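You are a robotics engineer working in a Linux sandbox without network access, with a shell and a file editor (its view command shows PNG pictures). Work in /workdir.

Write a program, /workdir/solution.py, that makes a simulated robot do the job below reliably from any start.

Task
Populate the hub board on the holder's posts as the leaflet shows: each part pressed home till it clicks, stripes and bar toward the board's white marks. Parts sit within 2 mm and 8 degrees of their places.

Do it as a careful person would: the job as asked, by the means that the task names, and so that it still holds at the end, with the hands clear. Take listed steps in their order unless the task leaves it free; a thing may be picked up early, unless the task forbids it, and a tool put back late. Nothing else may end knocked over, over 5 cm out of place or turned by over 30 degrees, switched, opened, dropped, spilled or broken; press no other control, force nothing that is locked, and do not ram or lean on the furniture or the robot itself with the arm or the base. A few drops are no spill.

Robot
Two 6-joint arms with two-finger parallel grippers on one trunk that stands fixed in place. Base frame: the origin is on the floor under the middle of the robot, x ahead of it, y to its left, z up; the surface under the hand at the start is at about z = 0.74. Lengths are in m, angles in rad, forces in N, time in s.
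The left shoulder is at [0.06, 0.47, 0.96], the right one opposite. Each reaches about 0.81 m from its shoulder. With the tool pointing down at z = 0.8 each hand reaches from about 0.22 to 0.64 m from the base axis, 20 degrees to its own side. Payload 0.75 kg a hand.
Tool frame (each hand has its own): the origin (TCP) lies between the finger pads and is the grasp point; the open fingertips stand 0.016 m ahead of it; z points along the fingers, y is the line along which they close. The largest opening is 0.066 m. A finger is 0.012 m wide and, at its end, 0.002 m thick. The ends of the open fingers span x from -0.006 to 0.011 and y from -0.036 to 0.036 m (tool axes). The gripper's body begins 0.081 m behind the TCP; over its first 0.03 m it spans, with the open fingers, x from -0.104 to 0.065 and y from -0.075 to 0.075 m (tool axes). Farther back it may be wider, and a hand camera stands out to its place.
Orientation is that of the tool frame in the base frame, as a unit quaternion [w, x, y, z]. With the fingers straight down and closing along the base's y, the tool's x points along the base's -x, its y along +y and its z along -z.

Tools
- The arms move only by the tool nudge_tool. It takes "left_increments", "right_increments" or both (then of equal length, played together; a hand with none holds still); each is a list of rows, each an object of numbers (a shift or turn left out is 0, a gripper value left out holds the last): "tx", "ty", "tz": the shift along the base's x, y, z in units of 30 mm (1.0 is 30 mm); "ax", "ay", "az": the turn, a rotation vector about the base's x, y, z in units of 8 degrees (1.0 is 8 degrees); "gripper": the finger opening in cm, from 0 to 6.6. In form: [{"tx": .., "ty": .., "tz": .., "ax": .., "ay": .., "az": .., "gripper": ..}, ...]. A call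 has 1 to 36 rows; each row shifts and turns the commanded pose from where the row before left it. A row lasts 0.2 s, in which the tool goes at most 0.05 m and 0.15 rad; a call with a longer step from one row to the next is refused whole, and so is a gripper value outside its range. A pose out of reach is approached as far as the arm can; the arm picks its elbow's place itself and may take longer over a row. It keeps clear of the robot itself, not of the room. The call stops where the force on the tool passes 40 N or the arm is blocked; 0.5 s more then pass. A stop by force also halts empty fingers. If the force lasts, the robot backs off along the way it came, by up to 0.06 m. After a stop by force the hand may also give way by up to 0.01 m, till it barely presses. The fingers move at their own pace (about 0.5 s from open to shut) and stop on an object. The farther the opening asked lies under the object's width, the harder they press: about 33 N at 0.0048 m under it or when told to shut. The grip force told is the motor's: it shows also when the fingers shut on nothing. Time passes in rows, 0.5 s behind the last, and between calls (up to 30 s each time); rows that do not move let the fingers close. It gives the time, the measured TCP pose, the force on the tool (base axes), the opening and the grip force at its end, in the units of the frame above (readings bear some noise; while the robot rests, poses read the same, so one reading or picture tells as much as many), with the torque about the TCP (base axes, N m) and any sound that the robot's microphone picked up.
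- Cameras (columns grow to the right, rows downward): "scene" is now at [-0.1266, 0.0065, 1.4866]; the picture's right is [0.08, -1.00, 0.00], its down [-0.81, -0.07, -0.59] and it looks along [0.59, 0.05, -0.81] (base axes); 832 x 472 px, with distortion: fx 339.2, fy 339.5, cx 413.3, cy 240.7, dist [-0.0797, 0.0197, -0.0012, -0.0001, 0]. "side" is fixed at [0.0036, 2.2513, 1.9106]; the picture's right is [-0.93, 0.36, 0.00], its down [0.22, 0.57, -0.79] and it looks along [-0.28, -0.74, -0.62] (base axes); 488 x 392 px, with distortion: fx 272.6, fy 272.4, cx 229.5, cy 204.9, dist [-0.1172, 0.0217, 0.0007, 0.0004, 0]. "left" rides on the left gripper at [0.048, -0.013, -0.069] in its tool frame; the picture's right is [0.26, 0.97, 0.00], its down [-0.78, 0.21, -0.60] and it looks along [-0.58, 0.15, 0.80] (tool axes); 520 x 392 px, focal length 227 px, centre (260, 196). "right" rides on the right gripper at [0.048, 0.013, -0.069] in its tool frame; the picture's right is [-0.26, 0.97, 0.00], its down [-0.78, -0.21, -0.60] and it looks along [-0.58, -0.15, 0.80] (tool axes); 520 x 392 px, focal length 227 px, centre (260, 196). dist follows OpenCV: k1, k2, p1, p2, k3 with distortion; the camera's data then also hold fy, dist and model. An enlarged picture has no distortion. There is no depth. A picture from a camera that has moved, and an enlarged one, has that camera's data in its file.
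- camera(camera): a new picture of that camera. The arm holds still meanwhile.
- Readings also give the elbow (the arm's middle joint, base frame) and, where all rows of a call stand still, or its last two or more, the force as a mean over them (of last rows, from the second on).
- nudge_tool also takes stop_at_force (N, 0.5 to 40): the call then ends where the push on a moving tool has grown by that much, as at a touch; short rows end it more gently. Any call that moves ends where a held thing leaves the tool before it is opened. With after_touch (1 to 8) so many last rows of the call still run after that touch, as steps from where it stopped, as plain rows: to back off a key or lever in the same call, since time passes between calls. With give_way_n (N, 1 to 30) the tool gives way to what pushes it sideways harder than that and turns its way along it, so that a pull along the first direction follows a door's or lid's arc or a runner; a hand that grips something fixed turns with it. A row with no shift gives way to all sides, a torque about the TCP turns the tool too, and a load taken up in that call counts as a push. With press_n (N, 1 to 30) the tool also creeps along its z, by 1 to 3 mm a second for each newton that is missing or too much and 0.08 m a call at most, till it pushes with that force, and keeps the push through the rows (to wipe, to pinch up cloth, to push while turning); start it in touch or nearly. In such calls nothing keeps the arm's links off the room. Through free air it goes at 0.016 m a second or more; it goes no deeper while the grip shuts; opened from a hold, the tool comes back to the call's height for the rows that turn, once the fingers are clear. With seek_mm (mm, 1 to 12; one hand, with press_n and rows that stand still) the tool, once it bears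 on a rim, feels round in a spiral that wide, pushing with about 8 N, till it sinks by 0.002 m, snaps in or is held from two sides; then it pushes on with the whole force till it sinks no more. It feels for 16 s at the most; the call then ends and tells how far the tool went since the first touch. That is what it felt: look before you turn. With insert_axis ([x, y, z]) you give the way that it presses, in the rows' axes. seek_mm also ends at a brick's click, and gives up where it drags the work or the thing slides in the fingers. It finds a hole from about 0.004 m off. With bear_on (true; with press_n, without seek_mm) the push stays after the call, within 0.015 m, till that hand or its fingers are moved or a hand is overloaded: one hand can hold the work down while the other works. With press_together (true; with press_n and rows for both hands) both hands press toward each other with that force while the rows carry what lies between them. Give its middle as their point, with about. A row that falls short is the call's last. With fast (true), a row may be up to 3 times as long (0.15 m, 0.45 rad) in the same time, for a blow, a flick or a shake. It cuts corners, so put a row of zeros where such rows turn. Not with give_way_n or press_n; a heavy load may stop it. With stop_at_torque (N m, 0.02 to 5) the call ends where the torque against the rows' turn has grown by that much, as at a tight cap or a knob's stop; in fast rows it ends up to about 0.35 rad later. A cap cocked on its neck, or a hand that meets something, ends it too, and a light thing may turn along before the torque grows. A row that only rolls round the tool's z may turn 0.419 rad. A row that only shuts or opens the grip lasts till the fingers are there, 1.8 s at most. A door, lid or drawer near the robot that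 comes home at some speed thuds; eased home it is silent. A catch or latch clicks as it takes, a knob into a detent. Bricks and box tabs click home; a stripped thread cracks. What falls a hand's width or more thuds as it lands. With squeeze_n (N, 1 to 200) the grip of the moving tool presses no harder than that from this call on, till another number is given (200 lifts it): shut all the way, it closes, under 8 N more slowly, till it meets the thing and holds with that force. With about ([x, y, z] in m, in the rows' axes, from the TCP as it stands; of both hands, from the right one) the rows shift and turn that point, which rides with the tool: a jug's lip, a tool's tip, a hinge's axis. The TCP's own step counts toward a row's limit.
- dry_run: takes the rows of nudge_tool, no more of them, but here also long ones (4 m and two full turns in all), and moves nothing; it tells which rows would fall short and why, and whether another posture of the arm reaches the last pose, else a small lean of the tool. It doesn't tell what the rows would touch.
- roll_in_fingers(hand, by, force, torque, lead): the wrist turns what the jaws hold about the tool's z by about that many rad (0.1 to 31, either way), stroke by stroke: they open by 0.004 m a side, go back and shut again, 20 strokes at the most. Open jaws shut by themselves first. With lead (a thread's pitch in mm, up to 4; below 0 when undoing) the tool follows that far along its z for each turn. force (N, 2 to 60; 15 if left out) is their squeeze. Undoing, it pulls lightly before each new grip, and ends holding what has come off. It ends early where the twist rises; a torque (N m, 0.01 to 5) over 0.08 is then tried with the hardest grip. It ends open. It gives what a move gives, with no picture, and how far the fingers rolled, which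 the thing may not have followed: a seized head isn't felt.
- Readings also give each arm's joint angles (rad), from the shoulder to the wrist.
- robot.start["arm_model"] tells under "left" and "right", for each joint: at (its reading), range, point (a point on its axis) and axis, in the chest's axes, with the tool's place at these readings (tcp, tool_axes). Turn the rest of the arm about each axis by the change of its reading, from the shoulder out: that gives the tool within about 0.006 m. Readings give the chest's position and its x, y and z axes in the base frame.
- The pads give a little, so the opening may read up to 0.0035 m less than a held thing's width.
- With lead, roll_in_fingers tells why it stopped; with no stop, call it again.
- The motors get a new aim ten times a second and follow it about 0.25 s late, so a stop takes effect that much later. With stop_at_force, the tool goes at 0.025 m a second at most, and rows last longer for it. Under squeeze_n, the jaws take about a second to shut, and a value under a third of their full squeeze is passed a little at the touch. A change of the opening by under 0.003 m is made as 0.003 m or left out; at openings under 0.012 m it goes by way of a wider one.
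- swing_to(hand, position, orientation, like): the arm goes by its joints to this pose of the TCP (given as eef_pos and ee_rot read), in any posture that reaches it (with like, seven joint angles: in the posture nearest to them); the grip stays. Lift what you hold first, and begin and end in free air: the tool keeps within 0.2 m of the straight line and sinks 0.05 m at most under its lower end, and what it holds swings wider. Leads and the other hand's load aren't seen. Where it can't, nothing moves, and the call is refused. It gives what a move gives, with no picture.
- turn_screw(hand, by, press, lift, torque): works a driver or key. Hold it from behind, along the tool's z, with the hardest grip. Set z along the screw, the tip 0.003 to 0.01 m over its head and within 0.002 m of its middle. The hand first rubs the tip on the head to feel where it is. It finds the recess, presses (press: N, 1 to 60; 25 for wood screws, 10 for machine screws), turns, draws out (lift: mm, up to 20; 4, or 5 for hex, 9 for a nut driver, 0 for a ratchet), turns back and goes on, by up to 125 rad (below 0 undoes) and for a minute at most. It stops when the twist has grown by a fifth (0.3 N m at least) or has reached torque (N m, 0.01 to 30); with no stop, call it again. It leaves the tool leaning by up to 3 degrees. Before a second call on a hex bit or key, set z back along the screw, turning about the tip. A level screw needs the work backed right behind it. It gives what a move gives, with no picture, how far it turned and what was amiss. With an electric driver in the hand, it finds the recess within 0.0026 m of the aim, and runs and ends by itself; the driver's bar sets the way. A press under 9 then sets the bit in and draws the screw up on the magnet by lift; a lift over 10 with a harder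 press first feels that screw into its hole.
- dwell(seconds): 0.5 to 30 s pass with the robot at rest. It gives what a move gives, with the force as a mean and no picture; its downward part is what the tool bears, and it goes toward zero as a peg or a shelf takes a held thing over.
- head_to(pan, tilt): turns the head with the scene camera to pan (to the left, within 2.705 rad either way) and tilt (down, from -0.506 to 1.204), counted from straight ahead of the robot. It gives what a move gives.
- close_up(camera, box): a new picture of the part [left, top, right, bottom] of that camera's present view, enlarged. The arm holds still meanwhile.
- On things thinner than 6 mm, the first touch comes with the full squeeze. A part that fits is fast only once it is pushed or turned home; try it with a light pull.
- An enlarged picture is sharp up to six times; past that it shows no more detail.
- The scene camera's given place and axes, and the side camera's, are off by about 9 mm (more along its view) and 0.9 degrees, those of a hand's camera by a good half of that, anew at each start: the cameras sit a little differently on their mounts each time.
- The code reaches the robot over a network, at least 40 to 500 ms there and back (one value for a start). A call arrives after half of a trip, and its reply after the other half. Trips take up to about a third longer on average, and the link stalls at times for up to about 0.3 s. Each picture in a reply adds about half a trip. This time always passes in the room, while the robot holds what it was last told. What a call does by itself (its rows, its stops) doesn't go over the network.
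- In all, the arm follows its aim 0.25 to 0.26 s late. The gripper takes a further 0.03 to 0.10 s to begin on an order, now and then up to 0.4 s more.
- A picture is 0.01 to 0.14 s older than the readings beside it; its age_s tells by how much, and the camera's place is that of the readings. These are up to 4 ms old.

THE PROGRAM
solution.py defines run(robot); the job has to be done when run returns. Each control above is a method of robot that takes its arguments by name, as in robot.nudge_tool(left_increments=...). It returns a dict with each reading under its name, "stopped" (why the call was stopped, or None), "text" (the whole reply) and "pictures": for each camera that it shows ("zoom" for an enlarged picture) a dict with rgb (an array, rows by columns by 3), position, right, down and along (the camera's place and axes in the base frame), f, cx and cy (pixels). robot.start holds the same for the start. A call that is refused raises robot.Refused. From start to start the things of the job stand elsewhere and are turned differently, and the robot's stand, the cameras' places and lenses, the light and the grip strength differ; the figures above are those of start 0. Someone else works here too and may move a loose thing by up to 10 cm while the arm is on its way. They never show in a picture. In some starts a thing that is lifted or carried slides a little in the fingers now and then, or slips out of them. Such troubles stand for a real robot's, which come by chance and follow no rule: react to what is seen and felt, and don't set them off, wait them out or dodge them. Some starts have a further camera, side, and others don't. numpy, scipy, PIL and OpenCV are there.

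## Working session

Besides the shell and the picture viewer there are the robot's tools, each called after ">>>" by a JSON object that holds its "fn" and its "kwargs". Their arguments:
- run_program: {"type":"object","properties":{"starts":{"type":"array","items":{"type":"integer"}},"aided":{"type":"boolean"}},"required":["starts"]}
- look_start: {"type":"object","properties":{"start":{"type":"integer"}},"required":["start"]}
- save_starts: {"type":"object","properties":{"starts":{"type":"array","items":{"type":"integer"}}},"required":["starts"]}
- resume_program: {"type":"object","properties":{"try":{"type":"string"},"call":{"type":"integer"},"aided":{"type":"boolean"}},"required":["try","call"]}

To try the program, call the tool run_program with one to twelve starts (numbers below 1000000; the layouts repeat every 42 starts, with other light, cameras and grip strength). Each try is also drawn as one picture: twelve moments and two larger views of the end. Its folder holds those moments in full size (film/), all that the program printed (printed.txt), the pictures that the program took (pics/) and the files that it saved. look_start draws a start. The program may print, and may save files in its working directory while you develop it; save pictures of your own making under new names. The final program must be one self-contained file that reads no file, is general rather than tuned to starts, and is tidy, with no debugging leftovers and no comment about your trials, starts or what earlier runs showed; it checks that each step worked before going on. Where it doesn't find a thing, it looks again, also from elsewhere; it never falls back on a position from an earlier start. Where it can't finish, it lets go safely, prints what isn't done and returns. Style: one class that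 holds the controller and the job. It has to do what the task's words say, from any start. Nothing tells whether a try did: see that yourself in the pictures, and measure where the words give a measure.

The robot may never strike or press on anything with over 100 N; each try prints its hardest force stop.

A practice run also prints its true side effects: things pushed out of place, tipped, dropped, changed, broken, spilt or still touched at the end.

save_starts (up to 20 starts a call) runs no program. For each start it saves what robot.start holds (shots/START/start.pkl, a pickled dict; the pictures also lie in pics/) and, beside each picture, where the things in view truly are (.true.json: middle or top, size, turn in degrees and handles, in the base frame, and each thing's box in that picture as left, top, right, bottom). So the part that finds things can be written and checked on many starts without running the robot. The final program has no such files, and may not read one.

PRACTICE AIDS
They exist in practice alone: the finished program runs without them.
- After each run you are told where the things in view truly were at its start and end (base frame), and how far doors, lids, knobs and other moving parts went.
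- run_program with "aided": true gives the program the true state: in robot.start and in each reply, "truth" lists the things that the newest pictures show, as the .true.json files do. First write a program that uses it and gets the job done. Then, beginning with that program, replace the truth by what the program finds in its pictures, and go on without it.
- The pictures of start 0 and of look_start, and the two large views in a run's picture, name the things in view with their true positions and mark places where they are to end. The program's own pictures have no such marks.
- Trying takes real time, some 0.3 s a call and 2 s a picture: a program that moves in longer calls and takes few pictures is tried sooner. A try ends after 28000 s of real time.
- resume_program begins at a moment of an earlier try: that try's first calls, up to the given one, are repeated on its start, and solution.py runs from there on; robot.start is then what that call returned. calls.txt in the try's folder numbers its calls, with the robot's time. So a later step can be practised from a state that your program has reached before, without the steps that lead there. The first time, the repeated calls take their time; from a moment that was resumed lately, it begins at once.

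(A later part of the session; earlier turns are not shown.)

```bash
cd /workdir && wc -l src/* && cat build.sh && cat src/e_job.py
```

```text
   295 src/a_geom.py
   268 src/b_kit.py
   382 src/c_vision.py
   183 src/d_plan.py
   470 src/e_job.py
   249 src/f_find.py
   492 src/g_parts.py
  2339 total
#!/bin/sh
cd /workdir; cat src/*.py > dev/main.py


# ---------------------------------------------------------------- the job

PARK = {hand: backward(hand, frame(-EZ, -EX, [280, 370 * SIDE[hand], 960])) for hand in HANDS}
WAIT = {hand: backward(hand, frame(-EZ, -EX, [400, 300 * SIDE[hand], 850])) for hand in HANDS}
ROW_KEYS, ROW_UNITS = ('tx', 'ty', 'tz', 'ax', 'ay', 'az'), np.repeat([30, np.radians(8)], 3)
LEAST_STEP = np.array([2, 5, 3, 3, 3, 3]) * 1e-3
PLATE_TOPS = {'left foam': FOAM_TOP, 'right foam': FOAM_TOP, 'board on risers': BOARD_ON_RISERS}
PLATE_SIZES = {'mat': MAT_SIZE, 'left foam': FOAM_SIZE, 'right foam': FOAM_SIZE, 'holder': HOLDER_SIZE, 'board': BOARD_SIZE}
KIT_PLACES = {name: shift([*FOAM_PLACE.get(name, BOARD_START), top - MAT_TOP]) for name, top in PLATE_TOPS.items()}
SURVEY_SIZE, SURVEY_ROWS, LEAFLET_FOOT = (860, 480), (-200, 215), 190
HANDOVER_COST, RELAY_COST = 3., 10.
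STANDOFF, TAP_DEPTH = 60., 4.5
GENTLE, FIRM = 10., 200.


def doubt(turns, shifts, axes=np.eye(4)):
    """A covariance from the spreads of the turns about, and the shifts along, some axes."""
    R = np.kron(np.eye(2), axes[:3, :3])
    return R * np.r_[turns * np.ones(3), shifts * np.ones(3)] ** 2 @ R.T


class HubAssembler:
    """Controls both arms and does the job. A step that goes wrong raises RuntimeError and is tried anew."""

    def __init__(self, robot):
        self.robot, self.random = robot, np.random.default_rng(1)
        self.arms = {hand: Record(calibration=np.zeros(18), fingers=np.eye(4), part=None, squeeze=FIRM) for hand in HANDS}
        self.plates, self.loose, self.clutter, self.blanks, self.losses, self.filled = {}, [], [], [], [], ()
        self.margin, self.snaps, self.setbacks = 30, 0, 0
        self.read(robot.start)
        for hand in HANDS:
            self.forget_command(hand)
        self.map_room()

    # ------------------------------------------------------------ readings and kinematics

    def read(self, reply):
        self.reply = reply
        self.snaps += 'snap' in str(reply.get('heard'))
        for hand, arm in self.arms.items():
            rotation = Rotation.from_quat(np.roll(reply[f'{hand}_ee_rot'], -1)).as_matrix()
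            T = pose(rotation, 1000 * np.array(reply[f'{hand}_eef_pos']))
            arm.q = sharpen(hand, np.delete(reply[f'{hand}_joint angles'], 2), 3e-4, T, 6e-4)
            arm.gap, arm.force = 1000 * reply[f'{hand}_finger_gap'], np.array(reply[f'{hand}_force'])
            arm.pinching = reply[f'{hand}_grip_force'] > 1

    def tool(self, hand, q=None):
        """The true pose of the tool."""
        arm = self.arms[hand]
        offsets, stand, _ = corrections(hand, arm.calibration)
        return stand @ forward(hand, (arm.q if q is None else q) + offsets) @ arm.fingers

    def solve(self, hand, T):
        """The joint readings at which the tool truly has this pose."""
        arm = self.arms[hand]
        offsets, stand, _ = corrections(hand, arm.calibration)
        return backward(hand, inverse(stand) @ T @ inverse(arm.fingers)) - offsets

    def mount(self, hand):
        arm = self.arms[hand]
        return inverse(arm.fingers) @ corrections(hand, arm.calibration)[2]

    def apart(self, hand, q, other_q=None, first=0):
        """The distance from the other arm at these joint angles."""
        other_q = self.arms[OTHER[hand]].q if other_q is None else other_q
        return gap_between(*(arm_balls(h, joints + self.arms[h].calibration[:6], first)
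                             for h, joints in ((hand, q), (OTHER[hand], other_q))))

    # ------------------------------------------------------------ motion

    def forget_command(self, hand):
        arm = self.arms[hand]
        arm.aim, arm.command, arm.bias = arm.q, commanded(hand, arm.q)[:3, 3], ORIGIN

    def send(self, hand, aims=(), gap=None, rest=0):
        """Command an arm through these joint angles, then let some rows pass."""
        arm = self.arms[hand]
        aims = np.vstack([arm.aim, *aims])
        T = shift(arm.bias) @ commanded(hand, aims)
        T[0, :3, 3] = arm.command
        rows = []
        for step in np.c_[np.diff(T[:, :3, 3], axis=0), twist(T[1:] @ inverse(T[:-1]))]:
            count = 1 + int(max(norm(step[:3]) / 49, norm(step[3:]) / .147))
            rows += [dict(zip(ROW_KEYS, (step / count / ROW_UNITS).tolist())) for _ in range(count)]
        rows += [{} for _ in range(rest)]
        if gap is not None:
            rows[0]['gripper'] = float(np.clip(gap, 0, 66)) / 10
        for first in range(0, len(rows), 36):
            self.read(self.robot.nudge_tool(**{f'{hand}_increments': rows[first:first + 36]}, squeeze_n=arm.squeeze))
            if self.reply['stopped'] or 'out of reach' in self.reply['text']:
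                self.forget_command(hand)
                raise RuntimeError(f"the {hand} arm fell short: {self.reply['stopped'] or 'out of reach'}")
        arm.aim, arm.command = aims[-1], T[-1, :3, 3]

    def follow(self, hand, legs, pace=36., gap=None, learning=1.):
        """Move along paths of joint angles, aiming beyond each joint by what its friction holds it back.

        A move that ends in free air teaches the arm's bias.
        """
        arm = self.arms[hand]
        q, slack, aims = arm.q, np.clip(arm.aim - arm.q, -SLACK, SLACK), []
        for step in np.vstack([eased(hand, np.array(leg), pace) for leg in legs]):
            q, slack = step, np.clip(slack + 12 * (step - q), -SLACK, SLACK)
            aims.append(q + slack)
        self.send(hand, aims, gap)
        if learning:
            miss = forward(hand, q)[:3, 3] - forward(hand, arm.q)[:3, 3]
            gain = learning * np.interp(norm(miss), (1.2, 3.5, 8, 20), (.4, .8, .8, .3))
            arm.aim, arm.bias = arm.q + slack, arm.bias + gain * miss

    def straight(self, hand, start, end):
        """Joint angles along the straight way of the fingertips between two poses."""
        t = np.linspace(0, 1, 9)[:, None]
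        a, b = apply(start, TIP), apply(end, TIP)
        return self.solve(hand, shift(t * (b - a)) @ about(turn(t * twist(end @ inverse(start))), a) @ start)

    def withdraw(self, hand, way):
        """Leave a tight place along a straight way, slowly at first."""
        T = self.tool(hand)
        poses = [T, shift(5 * unit(way)) @ T, shift(way) @ T]
        self.follow(hand, [self.straight(hand, a, b) for a, b in zip(poses, poses[1:])], 9.)

    def come_in(self, hand, T, way, learning=1.):
        """Back off and come in to a pose along a way, so that friction acts on each joint as it did before."""
        q, back = self.solve(hand, shift([ORIGIN, -way]) @ T)
        back = q - np.where(q < back, -1, 1) * np.maximum(np.abs(q - back), LEAST_STEP)
        self.follow(hand, [[self.arms[hand].q, back], [back, q]], 6., learning=learning)

    def settle(self, hand, T, way, tolerance, tries=5):
        """Come in to a pose until the fingertips are there within the tolerance; true if they get there.

        A bump teaches nothing about the arm's bias, and the second one ends the attempt.
        """
        arm, bumps = self.arms[hand], 0
        for attempt in range(tries):
            bias = arm.bias
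            self.come_in(hand, T, way, 1. if attempt < 2 else .55)
            miss = apply(T, TIP) - apply(self.tool(hand), TIP)
            if norm(miss * [1, 1, 1.4]) < tolerance * (1 + .12 * attempt):
                return True
            if miss @ unit(way) > 2.5 and arm.force @ unit(way) < -10:
                arm.bias, bumps = bias, bumps + 1
                if bumps == 2:
                    break
        return False

    def grip(self, hand, gap):
        """Move the fingers, with the arm's pull against its own friction taken off."""
        self.send(hand, [self.arms[hand].q], gap, rest=3 if self.arms[hand].squeeze == FIRM else 6)

    def lowest(self, hand, q):
        return apply(self.tool(hand, q), OUTLINE)[..., 2].min(-1) - self.margin

    def route(self, hand, start, goal):
        """Legs that lead up, across and down to the goal, clear of the room and of the other arm; or None."""
        up, down = (self.straight(hand, T, shift(max(SAFE_HEIGHT - self.lowest(hand, q), 0) * EZ) @ T)
                    for q, T in ((start, self.tool(hand, start)), (goal, self.tool(hand, goal))))
        up[0], down[0] = start, goal
        t = np.linspace(0, 1, 41)
        for hump in (0, 60, 140):
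            swing = np.linspace(up[-1], down[-1], len(t))
            for _ in range(5):
                lack = np.maximum(SAFE_HEIGHT + hump * np.sin(np.pi * t) - self.lowest(hand, swing),
                                  np.minimum(130 * np.sin(np.pi * t), 30) - over_platform(hand, swing))
                swing[1:-1, 1] -= np.maximum(lack[1:-1], 0) / 550
            legs = [up, swing, down[::-1]]
            if (self.apart(hand, np.vstack(legs)).min() >= min(8 + self.margin, self.apart(hand, start) - 2)
                    and headroom(self.reliefs[12], self.tool(hand, swing[3:-3]), BODY_SKIN).min() > 0):
                return [leg for leg in legs if np.abs(leg[-1] - leg[0]).max() > 1e-3] or [swing]
        return None

    def in_free_air(self, hand, tools):
        """Joint angles for these poses of the tool, and their strain, which is infinite close to the table."""
        q = self.solve(hand, tools)
        cost = strain(hand, q)
        live = cost < np.inf
        cost[live] += np.where(headroom(self.reliefs[12], tools[live], np.vstack([BODY_SKIN, OUTLINE])) > 8, 0, np.inf)
        return q, cost

    def way_out(self, hand):
        """A short straight leg that takes a hand well away from the other arm."""
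        T = self.tool(hand)
        ends = shift(70 * direction(*grid(np.arange(12) * np.pi / 6, (0., .5, 1., 1.4)))) @ T
        legs = np.array([self.straight(hand, T, end) for end in ends])
        room = self.apart(hand, legs)
        return legs[np.argmin(np.minimum(self.in_free_air(hand, ends)[1], 99) - room[:, -1] / 10 - room.min(1))]

    def berth(self, hand):
        """Where a hand stands aside: an empty one out of the head's sight, a loaded one low over the table."""
        return (PARK if self.arms[hand].part is None else WAIT)[hand]

    def way_to(self, hand, goal):
        """A route to the goal, if need be away from the other arm first, or by way of the berth; or None."""
        start, berth, out = self.arms[hand].q, self.berth(hand), self.way_out(hand)
        for legs, stops in (([], [start, goal]), ([out], [out[-1], goal]), ([], [start, berth, goal]),
                            ([out], [out[-1], berth, goal])):
            routes = [self.route(hand, a, b) for a, b in zip(stops, stops[1:])]
            if all(routes):
                return sum(routes, legs)
        return None

    def travel(self, hand, goal, gap=None):
        """Go to these joint angles; the other arm, if empty, is parked when it is in the way."""
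        legs = self.route(hand, self.arms[hand].q, goal)
        if legs is None:
            if self.arms[OTHER[hand]].part is None:
                self.park(OTHER[hand])
            legs = self.way_to(hand, goal)
        if legs is None:
            raise RuntimeError(f'no way for the {hand} arm')
        self.follow(hand, legs, gap=gap)

    def park(self, hand):
        berth = self.berth(hand)
        if np.abs(self.arms[hand].q - berth).max() > .1:
            out = self.way_out(hand)
            self.follow(hand, self.way_to(hand, berth) or [out, [out[-1], berth]])

    def park_both(self):
        for hand in sorted(HANDS, key=lambda hand: -SIDE[hand] * self.tool(hand)[1, 3]):
            self.park(hand)

    # ------------------------------------------------------------ the room

    def standing(self, without=None):
        """The kinds and poses of the parts that lie about or sit on the board."""
        return ([(part.kind, part.pose) for part in self.loose if part is not without]
                + [(seat[0], self.plates['board'] @ seat_pose(seat)) for seat in self.filled])

    def map_room(self, without=None):
        """Draw the ground, and reliefs with margins of some mm, from all that is known to be on the table."""
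        ground = np.full(RELIEF_SIZE, TABLE, np.float32)
        for name, size in PLATE_SIZES.items():
            if name in self.plates:
                raise_relief(ground, footprint(self.plates[name], size), self.plates[name][2, 3])
        relief, things = ground.copy(), [(points, TABLE + 70) for points in self.clutter]
        if 'mat' in self.plates:
            mat = self.plates['mat']
            foot = max([LEAFLET_FOOT] + [apply(inverse(mat) @ part.pose, hull_points(part.kind))[:, 1].max() + 14
                                         for part in self.loose])
            things += [(footprint(mat @ shift([0, foot + 100 + step, 0]), (520, 200)), 790 + 2.5 * step)
                       for step in range(0, 130, 20)]
            things += [(footprint(mat @ shift([*place, 0]), RISER_SIZE), BOARD_ON_RISERS - 1) for place in RISER_PLACES]
        if 'board' in self.plates:
            board = self.plates['board']
            things += [(footprint(self.plates['holder'] @ shift(post), (5, 5)), BOARD_ON_POSTS + 4) for post in POSTS]
            things += [(footprint(board @ shift([x, y, 0]), (2 * a, 2 * b)), board[2, 3] + top)
                       for x, y, _, top, a, b in board_model().solids if without != 'headers']
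        for kind, T in self.standing(without):
            points = apply(T, hull_points(kind))
            things.append((points, points[:, 2].max() + 1.5))
        for points, height in things:
            raise_relief(relief, points, height)
        self.ground, self.reliefs = ground, {margin: widened(relief, margin) for margin in (0, 1, 2, 3, 12)}

    def rate(self, hand, holds, T, clearance=TIP_CLEARANCE):
        """The holds that a hand can have of a thing at the poses T, with their costs and the fingers' travel."""
        tools = T @ inverse(holds.hold)
        holds = with_cost(holds, strain(hand, self.solve(hand, tools)) + 1.5 * (1 + tools[:, 2, 2]), tool=tools)
        cost, travel = np.full(len(holds.cost), np.inf), np.zeros(len(holds.cost))
        for width in np.unique(holds.width):
            live = np.flatnonzero(holds.width == width)
            for opening, margin, price in FINGER_ROOM:
                room = headroom(self.reliefs[margin], holds.tool[live], finger_skin(width - 1, opening + 1)) - clearance
                live, room = live[room > 0], room[room > 0]
                cost[live], travel[live] = price + np.maximum(1 - room / 1.3, 0), opening
        holds = with_cost(holds, cost, travel=travel)
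        room = headroom(self.reliefs[12], holds.tool, BODY_SKIN)
        return with_cost(holds, np.where(room > 2, 2.5 * np.maximum(1 - room / 20, 0) ** 2, np.inf))

    def cheapest(self, cost, count=1, variety=0.):
        """Indices of the lowest costs; chance has a say for variety, and more so after setbacks."""
        order = np.argsort(cost + self.random.random(len(cost)) * (variety + .7 * min(self.setbacks, 5)))[:count]
        return order[cost[order] < np.inf]

    # ------------------------------------------------------------ pictures

    def picture(self, camera, point=None, span=None):
        """A picture, enlarged so that it spans some mm round a point if one is given."""
        if point is None:
            data = self.robot.camera(camera=camera)['pictures'][camera]
        else:
            lens = self.head if camera == 'scene' else self.lens(camera)
            extent = span * lens.K[0, 0] / max(apply(inverse(lens.camera), point)[2], 1) / lens.size[1]
            half = lens.size / 2 * np.clip(extent, 1 / 6, 1)
            centre = np.clip(project(lens, point), half, lens.size - half)
            data = self.robot.close_up(camera=camera, box=np.r_[centre - half, centre + half].tolist())['pictures']['zoom']
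        picture = Record(
            rgb=data['rgb'], size=np.array(data['rgb'].shape[1::-1]), screens=[],
            K=np.array([[data['f'], 0, data['cx'] - .5], [0, data['f'], data['cy'] - .5], [0, 0, 1]]),
            camera=frame(data['along'], data['right'], 1000 * np.array(data['position'])))
        if camera in HANDS:
            arm = self.arms[camera]
            arm.q = picture.q = sharpen(camera, arm.q, 2e-3, picture.camera @ inverse(CAMERA[camera]), 1e-4)
            picture.camera, picture.screens = self.lens(camera).camera, self.screens(HANDS)
        return picture

    def lens(self, hand):
        return Record(camera=self.tool(hand) @ self.mount(hand), size=PICTURE,
                      K=np.array([[FOCAL, 0, PICTURE[0] / 2], [0, FOCAL, PICTURE[1] / 2], [0, 0, 1]]))

    def screens(self, hands):
        return [solid for hand in hands for solid in placed(self.tool(hand), finger_solids(self.arms[hand].gap))]

    def vantages(self, hand, point, distances, elevations):
        """Joint angles and camera places, the present ones if they do, from which a hand sees a point."""
        azimuth, elevation, distance, roll = grid(np.arange(24) * np.pi / 12, elevations, distances, np.arange(8) * np.pi / 4)
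        way = direction(azimuth, elevation)
        eyes = point + distance[:, None] * way
        tools = frame(-way, direction(azimuth + np.pi / 2), eyes) @ spin(EZ, roll) @ spin(EX, -.4) @ inverse(self.mount(hand))
        q = self.solve(hand, tools)
        keep = np.flatnonzero(strain(hand, q) < 2)
        keep = keep[(headroom(self.reliefs[12], tools[keep], OUTLINE) > 8) & (self.lowest(hand, q[keep]) > SAFE_HEIGHT - 25)]
        q, eyes, lens = q[keep], eyes[keep], self.lens(hand)
        way = lens.camera[:3, 3] - point
        if ((np.abs(project(lens, point) - (260, 90)) < (150, 45)).all() and way @ lens.camera[:3, 2] < 0
                and .7 * min(distances) < norm(way) < 1.15 * max(distances) and unit(way)[2] > np.sin(min(elevations))):
            q, eyes = np.vstack([q, self.arms[hand].q]), np.vstack([eyes, point + way])
        return q, eyes

    def effort(self, hand, q):
        travel = np.abs((q - self.arms[hand].q) * [2, 2, 2, 1, 1, 1]).max(1)
        return .5 * travel + .4 * (travel > 0) + strain(hand, q)

    def blocked(self, eyes, points):
        """Whether things on the table hide each of the points from each eye."""
        rays = unit(eyes[:, None] - points)[:, :, None] * np.arange(12, 70, 2.)[:, None] + points[:, None]
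        return (rays[..., 2] < height_at(self.reliefs[0], rays) - 1.5).any(-1)

    def look(self, point, span, earlier=(), distances=(140, 200), elevations=(.75, 1., 1.3), marks=None):
        """A picture of a point by the handiest empty hand, from another side than the earlier pictures.

        The marks are places that should not be hidden.
        """
        choices, marks = [], point + 2 * np.eye(3) if marks is None else marks
        for hand in HANDS:
            if self.arms[hand].part is None:
                q, eyes = self.vantages(hand, point, distances, elevations)
                hidden, crowded = self.blocked(eyes, marks), self.apart(hand, q) < 15
                cost = self.effort(hand, q) + norm(eyes - point) / 150 + 2 * crowded
                if self.arms[OTHER[hand]].part is not None:
                    screens = self.screens([OTHER[hand]]) + placed(self.tool(OTHER[hand]), BODY_SOLIDS)
                    hidden |= np.transpose([behind_screens(screens, mark, eyes, -.5) for mark in marks])
                    cost[crowded] = np.inf
                for picture in earlier:
                    cost += 12 * np.maximum(unit(eyes - point) @ unit(picture.camera[:3, 3] - point) - .68, 0)
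                cost += 6 * hidden.mean(1)
                choices += [(cost[i], hand, q[i]) for i in self.cheapest(cost, 12)]
        for _, hand, q in sorted(choices, key=lambda choice: choice[0]):
            arm, other = self.arms[hand], self.arms[OTHER[hand]]
            if np.any(q != arm.q) or arm.gap < 60:
                if other.part is not None and self.way_to(hand, q) is None:
                    continue
                self.travel(hand, q, 66)
            ray = np.linspace(self.lens(hand).camera[:3, 3], point, 12), np.linspace(0, 12, 12)
            if other.part is None and gap_between(arm_balls(OTHER[hand], other.q), ray) < 0:
                self.park(OTHER[hand])
            return self.picture(hand, point, span)
        raise RuntimeError('a place cannot be looked at')

    def overview(self):
        """An enlarged picture of the table from the head, with both hands out of the way."""
        self.park_both()
        self.read(self.robot.head_to(pan=0., tilt=.85))
        self.head = self.picture('scene')
        mat = self.plates.get('mat', shift([450, 0, MAT_TOP]) @ spin(EZ, -np.pi / 2))
        picture = self.picture('scene', mat[:3, 3], 490 if 'mat' in self.plates else 560)
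        corners = find_corners(picture, 'mat', MAT_SIZE, mat)
        if corners is not None and 'mat' in self.plates:
            picture.camera = camera_by_corners(picture, corners, footprint(mat, MAT_SIZE))
        elif corners is not None:
            self.plates['mat'] = plate_pose(corners)
        return picture

    # ------------------------------------------------------------ calibration

    def calibrate(self):
        """Find the kit, and the errors of both arms and their cameras."""
        self.plates, self.margin, sights = {}, 30, []
        self.overview()
        if 'mat' not in self.plates:
            raise RuntimeError('the mat is not in sight')
        self.plates.update({name: self.plates['mat'] @ place for name, place in KIT_PLACES.items()})
        self.map_room()
        for hand in HANDS:
            self.sight_plates(hand, sights)
            self.park(hand)
            self.fit_fingers(hand)
        seen = {sight.name for sight in sights}
        mat = np.mean([self.plates[name] @ inverse(KIT_PLACES[name]) for name in seen & FOAM_PLACE.keys() or seen], 0)
        self.plates['mat'] = frame(EZ, mat[:3, 0], np.r_[mat[:2, 3], MAT_TOP])
        self.plates.update({name: self.plates['mat'] @ KIT_PLACES[name] for name in KIT_PLACES.keys() - seen})
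        self.plates['holder'] = self.plates['mat'] @ shift([*HOLDER_PLACE, HOLDER_TOP - MAT_TOP])
        self.plates['board'], self.margin = self.plates['board on risers'], 0
        self.map_room()
        return True

    def sight_information(self, hand, q, point):
        """What a sight of a plate at this point tells about the calibration, for each of these postures."""
        steps = np.vstack([np.zeros(18), np.diag(CALIBRATION_SPREAD) / 100])
        seen = inverse(camera_pose(hand, q[:, None], self.arms[hand].calibration + steps)) @ shift(point)
        J = 100 * np.concatenate([(seen[:, 1:, :3, 3] - seen[:, :1, :3, 3]) / .3,
                                  twist(inverse(seen[:, :1]) @ seen[:, 1:]) / .003], -1)
        return J @ J.transpose(0, 2, 1)

    def sight_plates(self, hand, sights, count=12):
        """Look at the plates' holes from the postures that tell most about the arm's errors."""
        known, misses = np.eye(18), dict.fromkeys(PLATE_TOPS, 0)
        while sum(sight.hand == hand for sight in sights) < count:
            if sum(misses.values()) > count:
                raise RuntimeError(f'the {hand} camera does not make out the holes')
            choices = []
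            for name in PLATE_TOPS:
                point = self.plates[name][:3, 3]
                q = self.vantages(hand, point, (170, 230), (.7, 1., 1.35))[0][:-1:3]
                if len(q):
                    information = self.sight_information(hand, q, point)
                    gain = np.linalg.slogdet(known + information)[1] - .8 * self.effort(hand, q) - 3 * misses[name]
                    choices.append((gain.max(), name, q[gain.argmax()], information[gain.argmax()]))
            _, name, q, information = max(choices, key=lambda choice: choice[0])
            self.travel(hand, q, 66)
            picture = self.picture(hand, self.plates[name][:3, 3], 150)
            found = find_holes(picture, HOLES[name], self.plates[name])
            if found:
                sights.append(Record(hand=hand, name=name, q=picture.q, seen=inverse(found.camera) @ shift(found.centre),
                                     centre=found.centre))
                known = known + information
                self.fit_calibration(sights)
            else:
                known, misses[name] = known + information / 50, misses[name] + 1

    def fit_calibration(self, sights):
        """Fit both arms' errors and the plates' places to all sights."""
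        names = list(PLATE_TOPS)
        rough = self.plates['mat'] @ np.array(list(KIT_PLACES.values()))
        spread = np.r_[CALIBRATION_SPREAD, CALIBRATION_SPREAD, np.tile([25, 25, .2, .05], len(names))]

        def plates(x):
            x = x[36:].reshape(-1, 4)
            return rough @ shift(x[:, :3]) @ spin(EZ, x[:, 3])

        def misfit(scaled):
            x, errors = scaled * spread, [scaled / 3]
            for i, hand in enumerate(HANDS):
                own = [sight for sight in sights if sight.hand == hand]
                if own:
                    seen = camera_pose(hand, np.array([s.q for s in own]), x[18 * i:18 * i + 18]) @ [s.seen for s in own]
                    D = inverse(plates(x)[[names.index(s.name) for s in own]] @ shift([s.centre for s in own])) @ seen
                    errors += [D[:, :3, 3].ravel() / .9, twist(D).ravel() / .009]
            return np.concatenate(errors)

        start = least_squares(misfit, np.zeros(len(spread)), max_nfev=3).x
        x = least_squares(misfit, start, loss='soft_l1', max_nfev=8).x * spread
        self.plates.update(zip(names, plates(x)))
        for i, hand in enumerate(HANDS):
            self.arms[hand].calibration = x[18 * i:18 * i + 18]

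    def fit_fingers(self, hand):
        """Find where exactly a hand's camera sees its own fingertips."""
        arm = self.arms[hand]
        for gap in (24, 12):
            self.grip(hand, gap)
            picture = self.picture(hand, apply(self.tool(hand), TIP), 34)
            picture.screens, T = self.screens([hand]), self.tool(hand)
            view, model = view_of(picture, apply(T, TIP), 22, .02), finger_model(arm.gap)
            fit = refine(model, T[None], [view], doubt=doubt(.003, [.6, .6, .03], view.camera))[0]
            if fit.share > .3:
                arm.fingers = arm.fingers @ inverse(T) @ fit.pose
```

```bash
cd /workdir && cat src/f_find.py
```

```text
    # ------------------------------------------------------------ finding the parts

    def missing(self):
        """The kinds of the parts that are neither on the board, nor in a hand, nor known to lie about."""
        known = self.loose + [arm.part for arm in self.arms.values() if arm.part is not None]
        return Counter(seat[0] for seat in SEATS if seat not in self.filled) - Counter(part.kind for part in known)

    def spots(self, picture, plane, size):
        """Places on the table, each with its strength, where a picture shows something that stands out."""
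        odd = odd_spots(picture, plane, size)
        row, column = np.nonzero((odd == cv2.dilate(odd, np.ones((15, 15)))) & (odd > .06))
        points = apply(plane, np.c_[column - size[0] / 2, row - size[1] / 2, 0 * row])
        pixels, eye = project(picture, points), picture.camera[:3, 3]
        for _ in range(2):
            points = on_plane(picture, pixels, height_at(self.ground, points)[:, None] + 4)
        depth, board = apply(inverse(self.plates['mat']), points)[:, 1], self.plates['board']
        on_board = np.abs(apply(inverse(board), on_plane(picture, pixels, board[2, 3])))
        posts = np.vstack([apply(self.plates['holder'], POSTS + z * EZ) for z in (0, 12)]), np.full(8, 11)
        rays = np.linspace(points, eye + .2 * (points - eye), 80, axis=1), np.zeros(80)
        hiding = [posts] + [arm_balls(hand, self.arms[hand].q) for hand in HANDS if not picture.screens]
        keep = ((depth > SURVEY_ROWS[0]) & (depth < SURVEY_ROWS[1]) & ~behind_screens(picture.screens, eye, points, -6)
                & ((on_board[:, :2] > np.array(BOARD_SIZE) / 2 + 3).any(1) | bool(picture.screens))
                & np.all([gap_between(rays, balls) > 0 for balls in hiding]
                         + [~within(outline[:, :2], points[:, :2], 8) for outline in self.clutter], 0))
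        ledge = np.ptp(height_at(self.ground, points[:, None] + 7 * direction(np.arange(8) * np.pi / 4)), axis=1) > 1
        strength = odd[row, column] - .08 * ledge - .08 * (depth > LEAFLET_FOOT)
        return [Record(point=point, strength=value) for point, value in zip(points[keep], strength[keep])]

    def rested(self, kind, T):
        """The pose of a loose part, set level and on the ground where it nearly is."""
        tilt = levelling(kind, T)
        if norm(tilt) < .06:
            T = about(turn(tilt), middle_of(kind, T)) @ T
        points = apply(T, hull_points(kind))
        clearance = (points[:, 2] - height_at(self.ground, points)).min()
        return shift(-clearance * EZ * (abs(clearance) < 3)) @ T

    def fresh_views(self, pictures, point, known):
        """Views of a point, without the edges of known parts."""
        views = [view_of(picture, point, 26, .6) for picture in pictures]
        for view, (kind, T) in product(views, known):
            if norm(middle_of(kind, T) - point) < 45:
                view.strength *= ~within(in_view(view, apply(T, hull_points(kind))), view.points, .7)
        return views

    def busiest(self, views, point):
        """The spot near a point where the views show the most edges."""
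        offsets = np.stack(grid(*[np.arange(-16, 17, 2)] * 2, [0]), -1)
        points = np.c_[(point + offsets)[:, :2], height_at(self.ground, point + offsets) + 4]
        busy = np.min([busyness(view, points) for view in views], 0) * (1 - (norm(offsets) / 32) ** 2)
        return Record(point=points[busy.argmax()], strength=busy.max() / 200)

    def examine(self, point, kinds):
        """The part of one of these kinds that lies at a point, or None; and a spot beside it that may be another."""
        pictures = [self.look(point, 58)]
        pictures.append(self.look(point, 58, pictures))
        views = self.fresh_views(pictures, point, self.standing())
        part, spot = identify(views, point, kinds, False), self.busiest(views, point)
        if part.share < .56 and (part.share > .38 or spot.strength > .12):
            point = middle_of(part.kind, part.pose) if part.share > .47 else spot.point
            pictures.append(self.look(point, 54, pictures))
            closer = identify(self.fresh_views(pictures, point, self.standing()), point, kinds, True)
            part = max(part, closer, key=lambda fit: fit.score)
        if part.share < .5:
            return None, None
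        part.pose = self.rested(part.kind, part.pose)
        return part, self.busiest(self.fresh_views(pictures, point, self.standing() + [(part.kind, part.pose)]), point)

    def examine_spots(self, spots, wanted):
        """Examine spots, the likeliest first, for as long as parts of the wanted kinds are missing."""
        last = self.plates['mat'][:3, 3]
        while self.missing().keys() & wanted:
            known = np.reshape([middle_of(*part) for part in self.standing()], (-1, 3))
            spots = [spot for spot in spots if (norm(known - spot.point) > 12).all()]
            if not spots:
                return
            blanks = np.reshape(self.blanks, (-1, 3))
            spots.sort(key=lambda spot: min(spot.strength, .25) - norm(spot.point - last) / 8000
                       - .15 * (norm(blanks - spot.point) < 8).sum())
            last = spots.pop().point
            part, beside = self.examine(last, list(PARTS))
            if part and self.missing()[part.kind] and (norm(known - middle_of(part.kind, part.pose)) > 7).all():
                self.loose.append(part)
                self.map_room()
                spots += [beside] if beside.strength > .14 else []
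            else:
                self.blanks.append(last)

    def survey(self, wanted, faintest):
        """Look from the head for missing parts of the wanted kinds."""
        if not self.missing().keys() & wanted:
            return True
        picture, mat = self.overview(), self.plates['mat']
        self.clutter = find_clutter(picture, mat, (1100, 440))
        self.map_room()
        spots = self.spots(picture, mat @ shift(4 * EZ), SURVEY_SIZE)
        self.examine_spots([spot for spot in spots if spot.strength > faintest], wanted)
        return True

    def comb(self, points, wanted):
        """Look with the hands round some points of the table for missing parts of the wanted kinds."""
        for point in points:
            if self.missing().keys() & wanted:
                place = pose(self.plates['mat'][:3, :3], np.r_[point[:2], height_at(self.ground, point) + 4])
                picture = self.look(place[:3, 3], 170, distances=(210, 250), elevations=(1., 1.3))
                self.examine_spots([spot for spot in self.spots(picture, place, (170, 170)) if spot.strength > .12], wanted)

    def search_for(self, kind):
        """Look for lost parts where they were last seen, then from the head, and all over for one that is needed now."""
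        while self.losses:
            lost, point = self.losses.pop()
            self.comb([point], {lost})
            if self.missing()[lost]:
                self.survey({lost}, .12)
        if not any(part.kind == kind for part in self.loose):
            self.survey({kind}, .07)
        if not any(part.kind == kind for part in self.loose):
            v, u = grid((35, 165, -135, -50), np.arange(-330, 331, 110))
            self.comb(apply(self.plates['mat'], np.c_[u, v, 0 * u]), {kind})

    # ------------------------------------------------------------ the board

    def find_plate(self, name, colour, size):
        """Look from the head for a plate that is not where it was."""
        corners = find_corners(self.overview(), colour, size, self.plates[name])
        if corners is not None:
            self.plates[name] = plate_pose(corners)
            self.map_room()

    def sight_holder(self):
        pictures = []
        for _ in range(4):
            holder = self.plates['holder']
            pictures.append(self.look(holder[:3, 3], 210, pictures[-1:], (220, 260), (1., 1.3)))
            fit = track(holder_model(), holder, [view_of(pictures[-1], holder[:3, 3], 115, .01)], 14,
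                        doubt([.001, .001, .05], [8, 8, .1]))
            if fit.share > .5:
                self.plates['holder'] = frame(EZ, fit.pose[:3, 0], np.r_[fit.pose[:2, 3], HOLDER_TOP])
                return self.plates['holder']
            self.find_plate('holder', 'black', HOLDER_SIZE)
        raise RuntimeError('the holder is not in sight')

    def sight_board(self, board):
        """The pose of the empty board, from its holes; None if it is not near the given pose."""
        pictures, marks = [], apply(board, HOLES['board'][::6] + 2 * EZ)
        for _ in range(2):
            pictures.append(self.look(board[:3, 3], 160, pictures, (180, 230), marks=marks))
            found = find_holes(pictures[-1], HOLES['board'], board)
            if found:
                return pictures[-1].camera @ inverse(found.camera)
        return None

    def board_home(self):
        return self.plates['holder'] @ shift((BOARD_ON_POSTS - HOLDER_TOP) * EZ)

    def mount_board(self):
        """Take the next step toward having the board on the posts; true once it is seen to sit there."""
        if self.carrier():
            self.lower_board(self.carrier())
            return False
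        board = self.sight_board(self.plates['board'])
        if board is None:
            self.find_plate('board', 'yellow', BOARD_SIZE)
            return False
        self.plates['board'] = board
        self.map_room()
        self.sight_holder()
        if norm(apply(board, POSTS) - apply(self.board_home(), POSTS)).max() > 2.6:
            self.take_board(board)
            return False
        self.plates['board'] = frame(EZ, board[:3, 0], np.r_[board[:2, 3], BOARD_ON_POSTS])
        self.map_room()
        return True

    def take_board(self, board):
        """Lift the board by its headers, for the posts or else for a place on the risers that both hands reach."""
        between = self.plates['board on risers'] @ shift([20, -28, 0])
        goals = [(self.board_home(), 0)] + [(between, 3.5)] * bool(norm(between[:3, 3] - board[:3, 3]) > 15)
        self.map_room('headers')
        choices = [(hand, goal, self.rate(hand, self.rate(hand, with_cost(board_holds(), price), goal), board))
                   for hand, (goal, price) in product(HANDS, goals)]
        self.map_room()
        hand, goal, holds = min(choices, key=lambda choice: choice[2].cost.min(initial=np.inf))
        if not len(holds.cost):
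            raise RuntimeError('the board is out of reach')
        best, headers = subset(holds, self.cheapest(holds.cost)[0]), apply(board, np.r_[CHIP_SEAT, 0])
        self.travel(hand, self.solve(hand, shift(35 * EZ) @ best.tool), 34)
        fit = track(board_model(), board, [view_of(self.picture(hand, headers, 80), headers, 40, .02)], 5,
                    doubt([.002, .002, .02], [3, 3, .2]))
        if fit.share < .25:
            raise RuntimeError('the board is not where it was')
        self.close_on(hand, fit.pose @ inverse(best.hold), best.width, best.travel, -14 * EZ)
        self.arms[hand].part = Record(kind='board', hold=inverse(self.tool(hand)) @ fit.pose, goal=goal, known=True)
        self.withdraw(hand, 28 * EZ)

    def lower_board(self, hand):
        """Carry the board over its goal, line it up while the other hand watches, and let it down."""
        part, home = self.arms[hand].part, self.arms[hand].part.goal
        self.follow(hand, [self.straight(hand, self.tool(hand), shift(26 * EZ) @ home @ inverse(part.hold))], 15.)
        self.plates['board'] = hover = shift(12 * EZ) @ home
        self.map_room()
        for _ in range(4):
            self.settle(hand, hover @ inverse(part.hold), -10 * EZ, 1.5)
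            expected = self.tool(hand) @ part.hold
            board = self.sight_board(expected)
            if board is not None:
                part.hold = inverse(self.tool(hand)) @ board
                if norm(apply(board, POSTS) - apply(expected, POSTS)).max() < 1.6:
                    break
        self.settle(hand, shift(7.5 * EZ) @ home @ inverse(part.hold), -8 * EZ, .8, 11)
        self.come_in(hand, shift(-1.5 * EZ) @ home @ inverse(part.hold), -9 * EZ, 0)
        self.plates['board'] = home
        self.let_go(hand, 9)
        self.withdraw(hand, 35 * EZ)
        self.park(hand)

    # ------------------------------------------------------------ gripping

    def carrier(self):
        """The hand that holds something, if any."""
        return next((hand for hand in HANDS if self.arms[hand].part is not None), None)

    def close_on(self, hand, T, width, travel, way, rough=False, squeeze=FIRM):
        """Bring the fingers round a thing of some width, along a way, and shut them on it."""
        arm = self.arms[hand]
        self.follow(hand, [self.straight(hand, self.tool(hand), shift(-1.6 * way) @ T)], 12., width + travel)
        self.settle(hand, shift(-way) @ T, .6 * way, 1.3)
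        if not (self.settle(hand, T, way, .9, 5 if rough else 11) or rough):
            self.withdraw(hand, -3 * way)
            raise RuntimeError(f'the {hand} hand does not get to its place')
        arm.squeeze = squeeze
        self.grip(hand, 0)
        if arm.gap < 1.5 or abs(arm.gap + 1 - width) > 2.2 and not rough:
            self.let_go(hand, max(width + travel - arm.gap, 4))
            self.withdraw(hand, -3 * way)
            raise RuntimeError(f'the {hand} fingers missed')

    def let_go(self, hand, travel):
        arm = self.arms[hand]
        arm.part = None
        self.grip(hand, arm.gap + 1 + travel)
        arm.squeeze = FIRM

    def draw_apart(self, hand):
        """Draw an open hand back from the part that the other one holds, or else the part out of its fingers."""
        way = -STANDOFF * self.tool(hand)[:3, 2]
        own, other = (self.in_free_air(h, shift([w]) @ self.tool(h))[1][0] for h, w in ((hand, way), (OTHER[hand], -way)))
        self.withdraw(*((OTHER[hand], -way) if other + 3 < own else (hand, way)))
```

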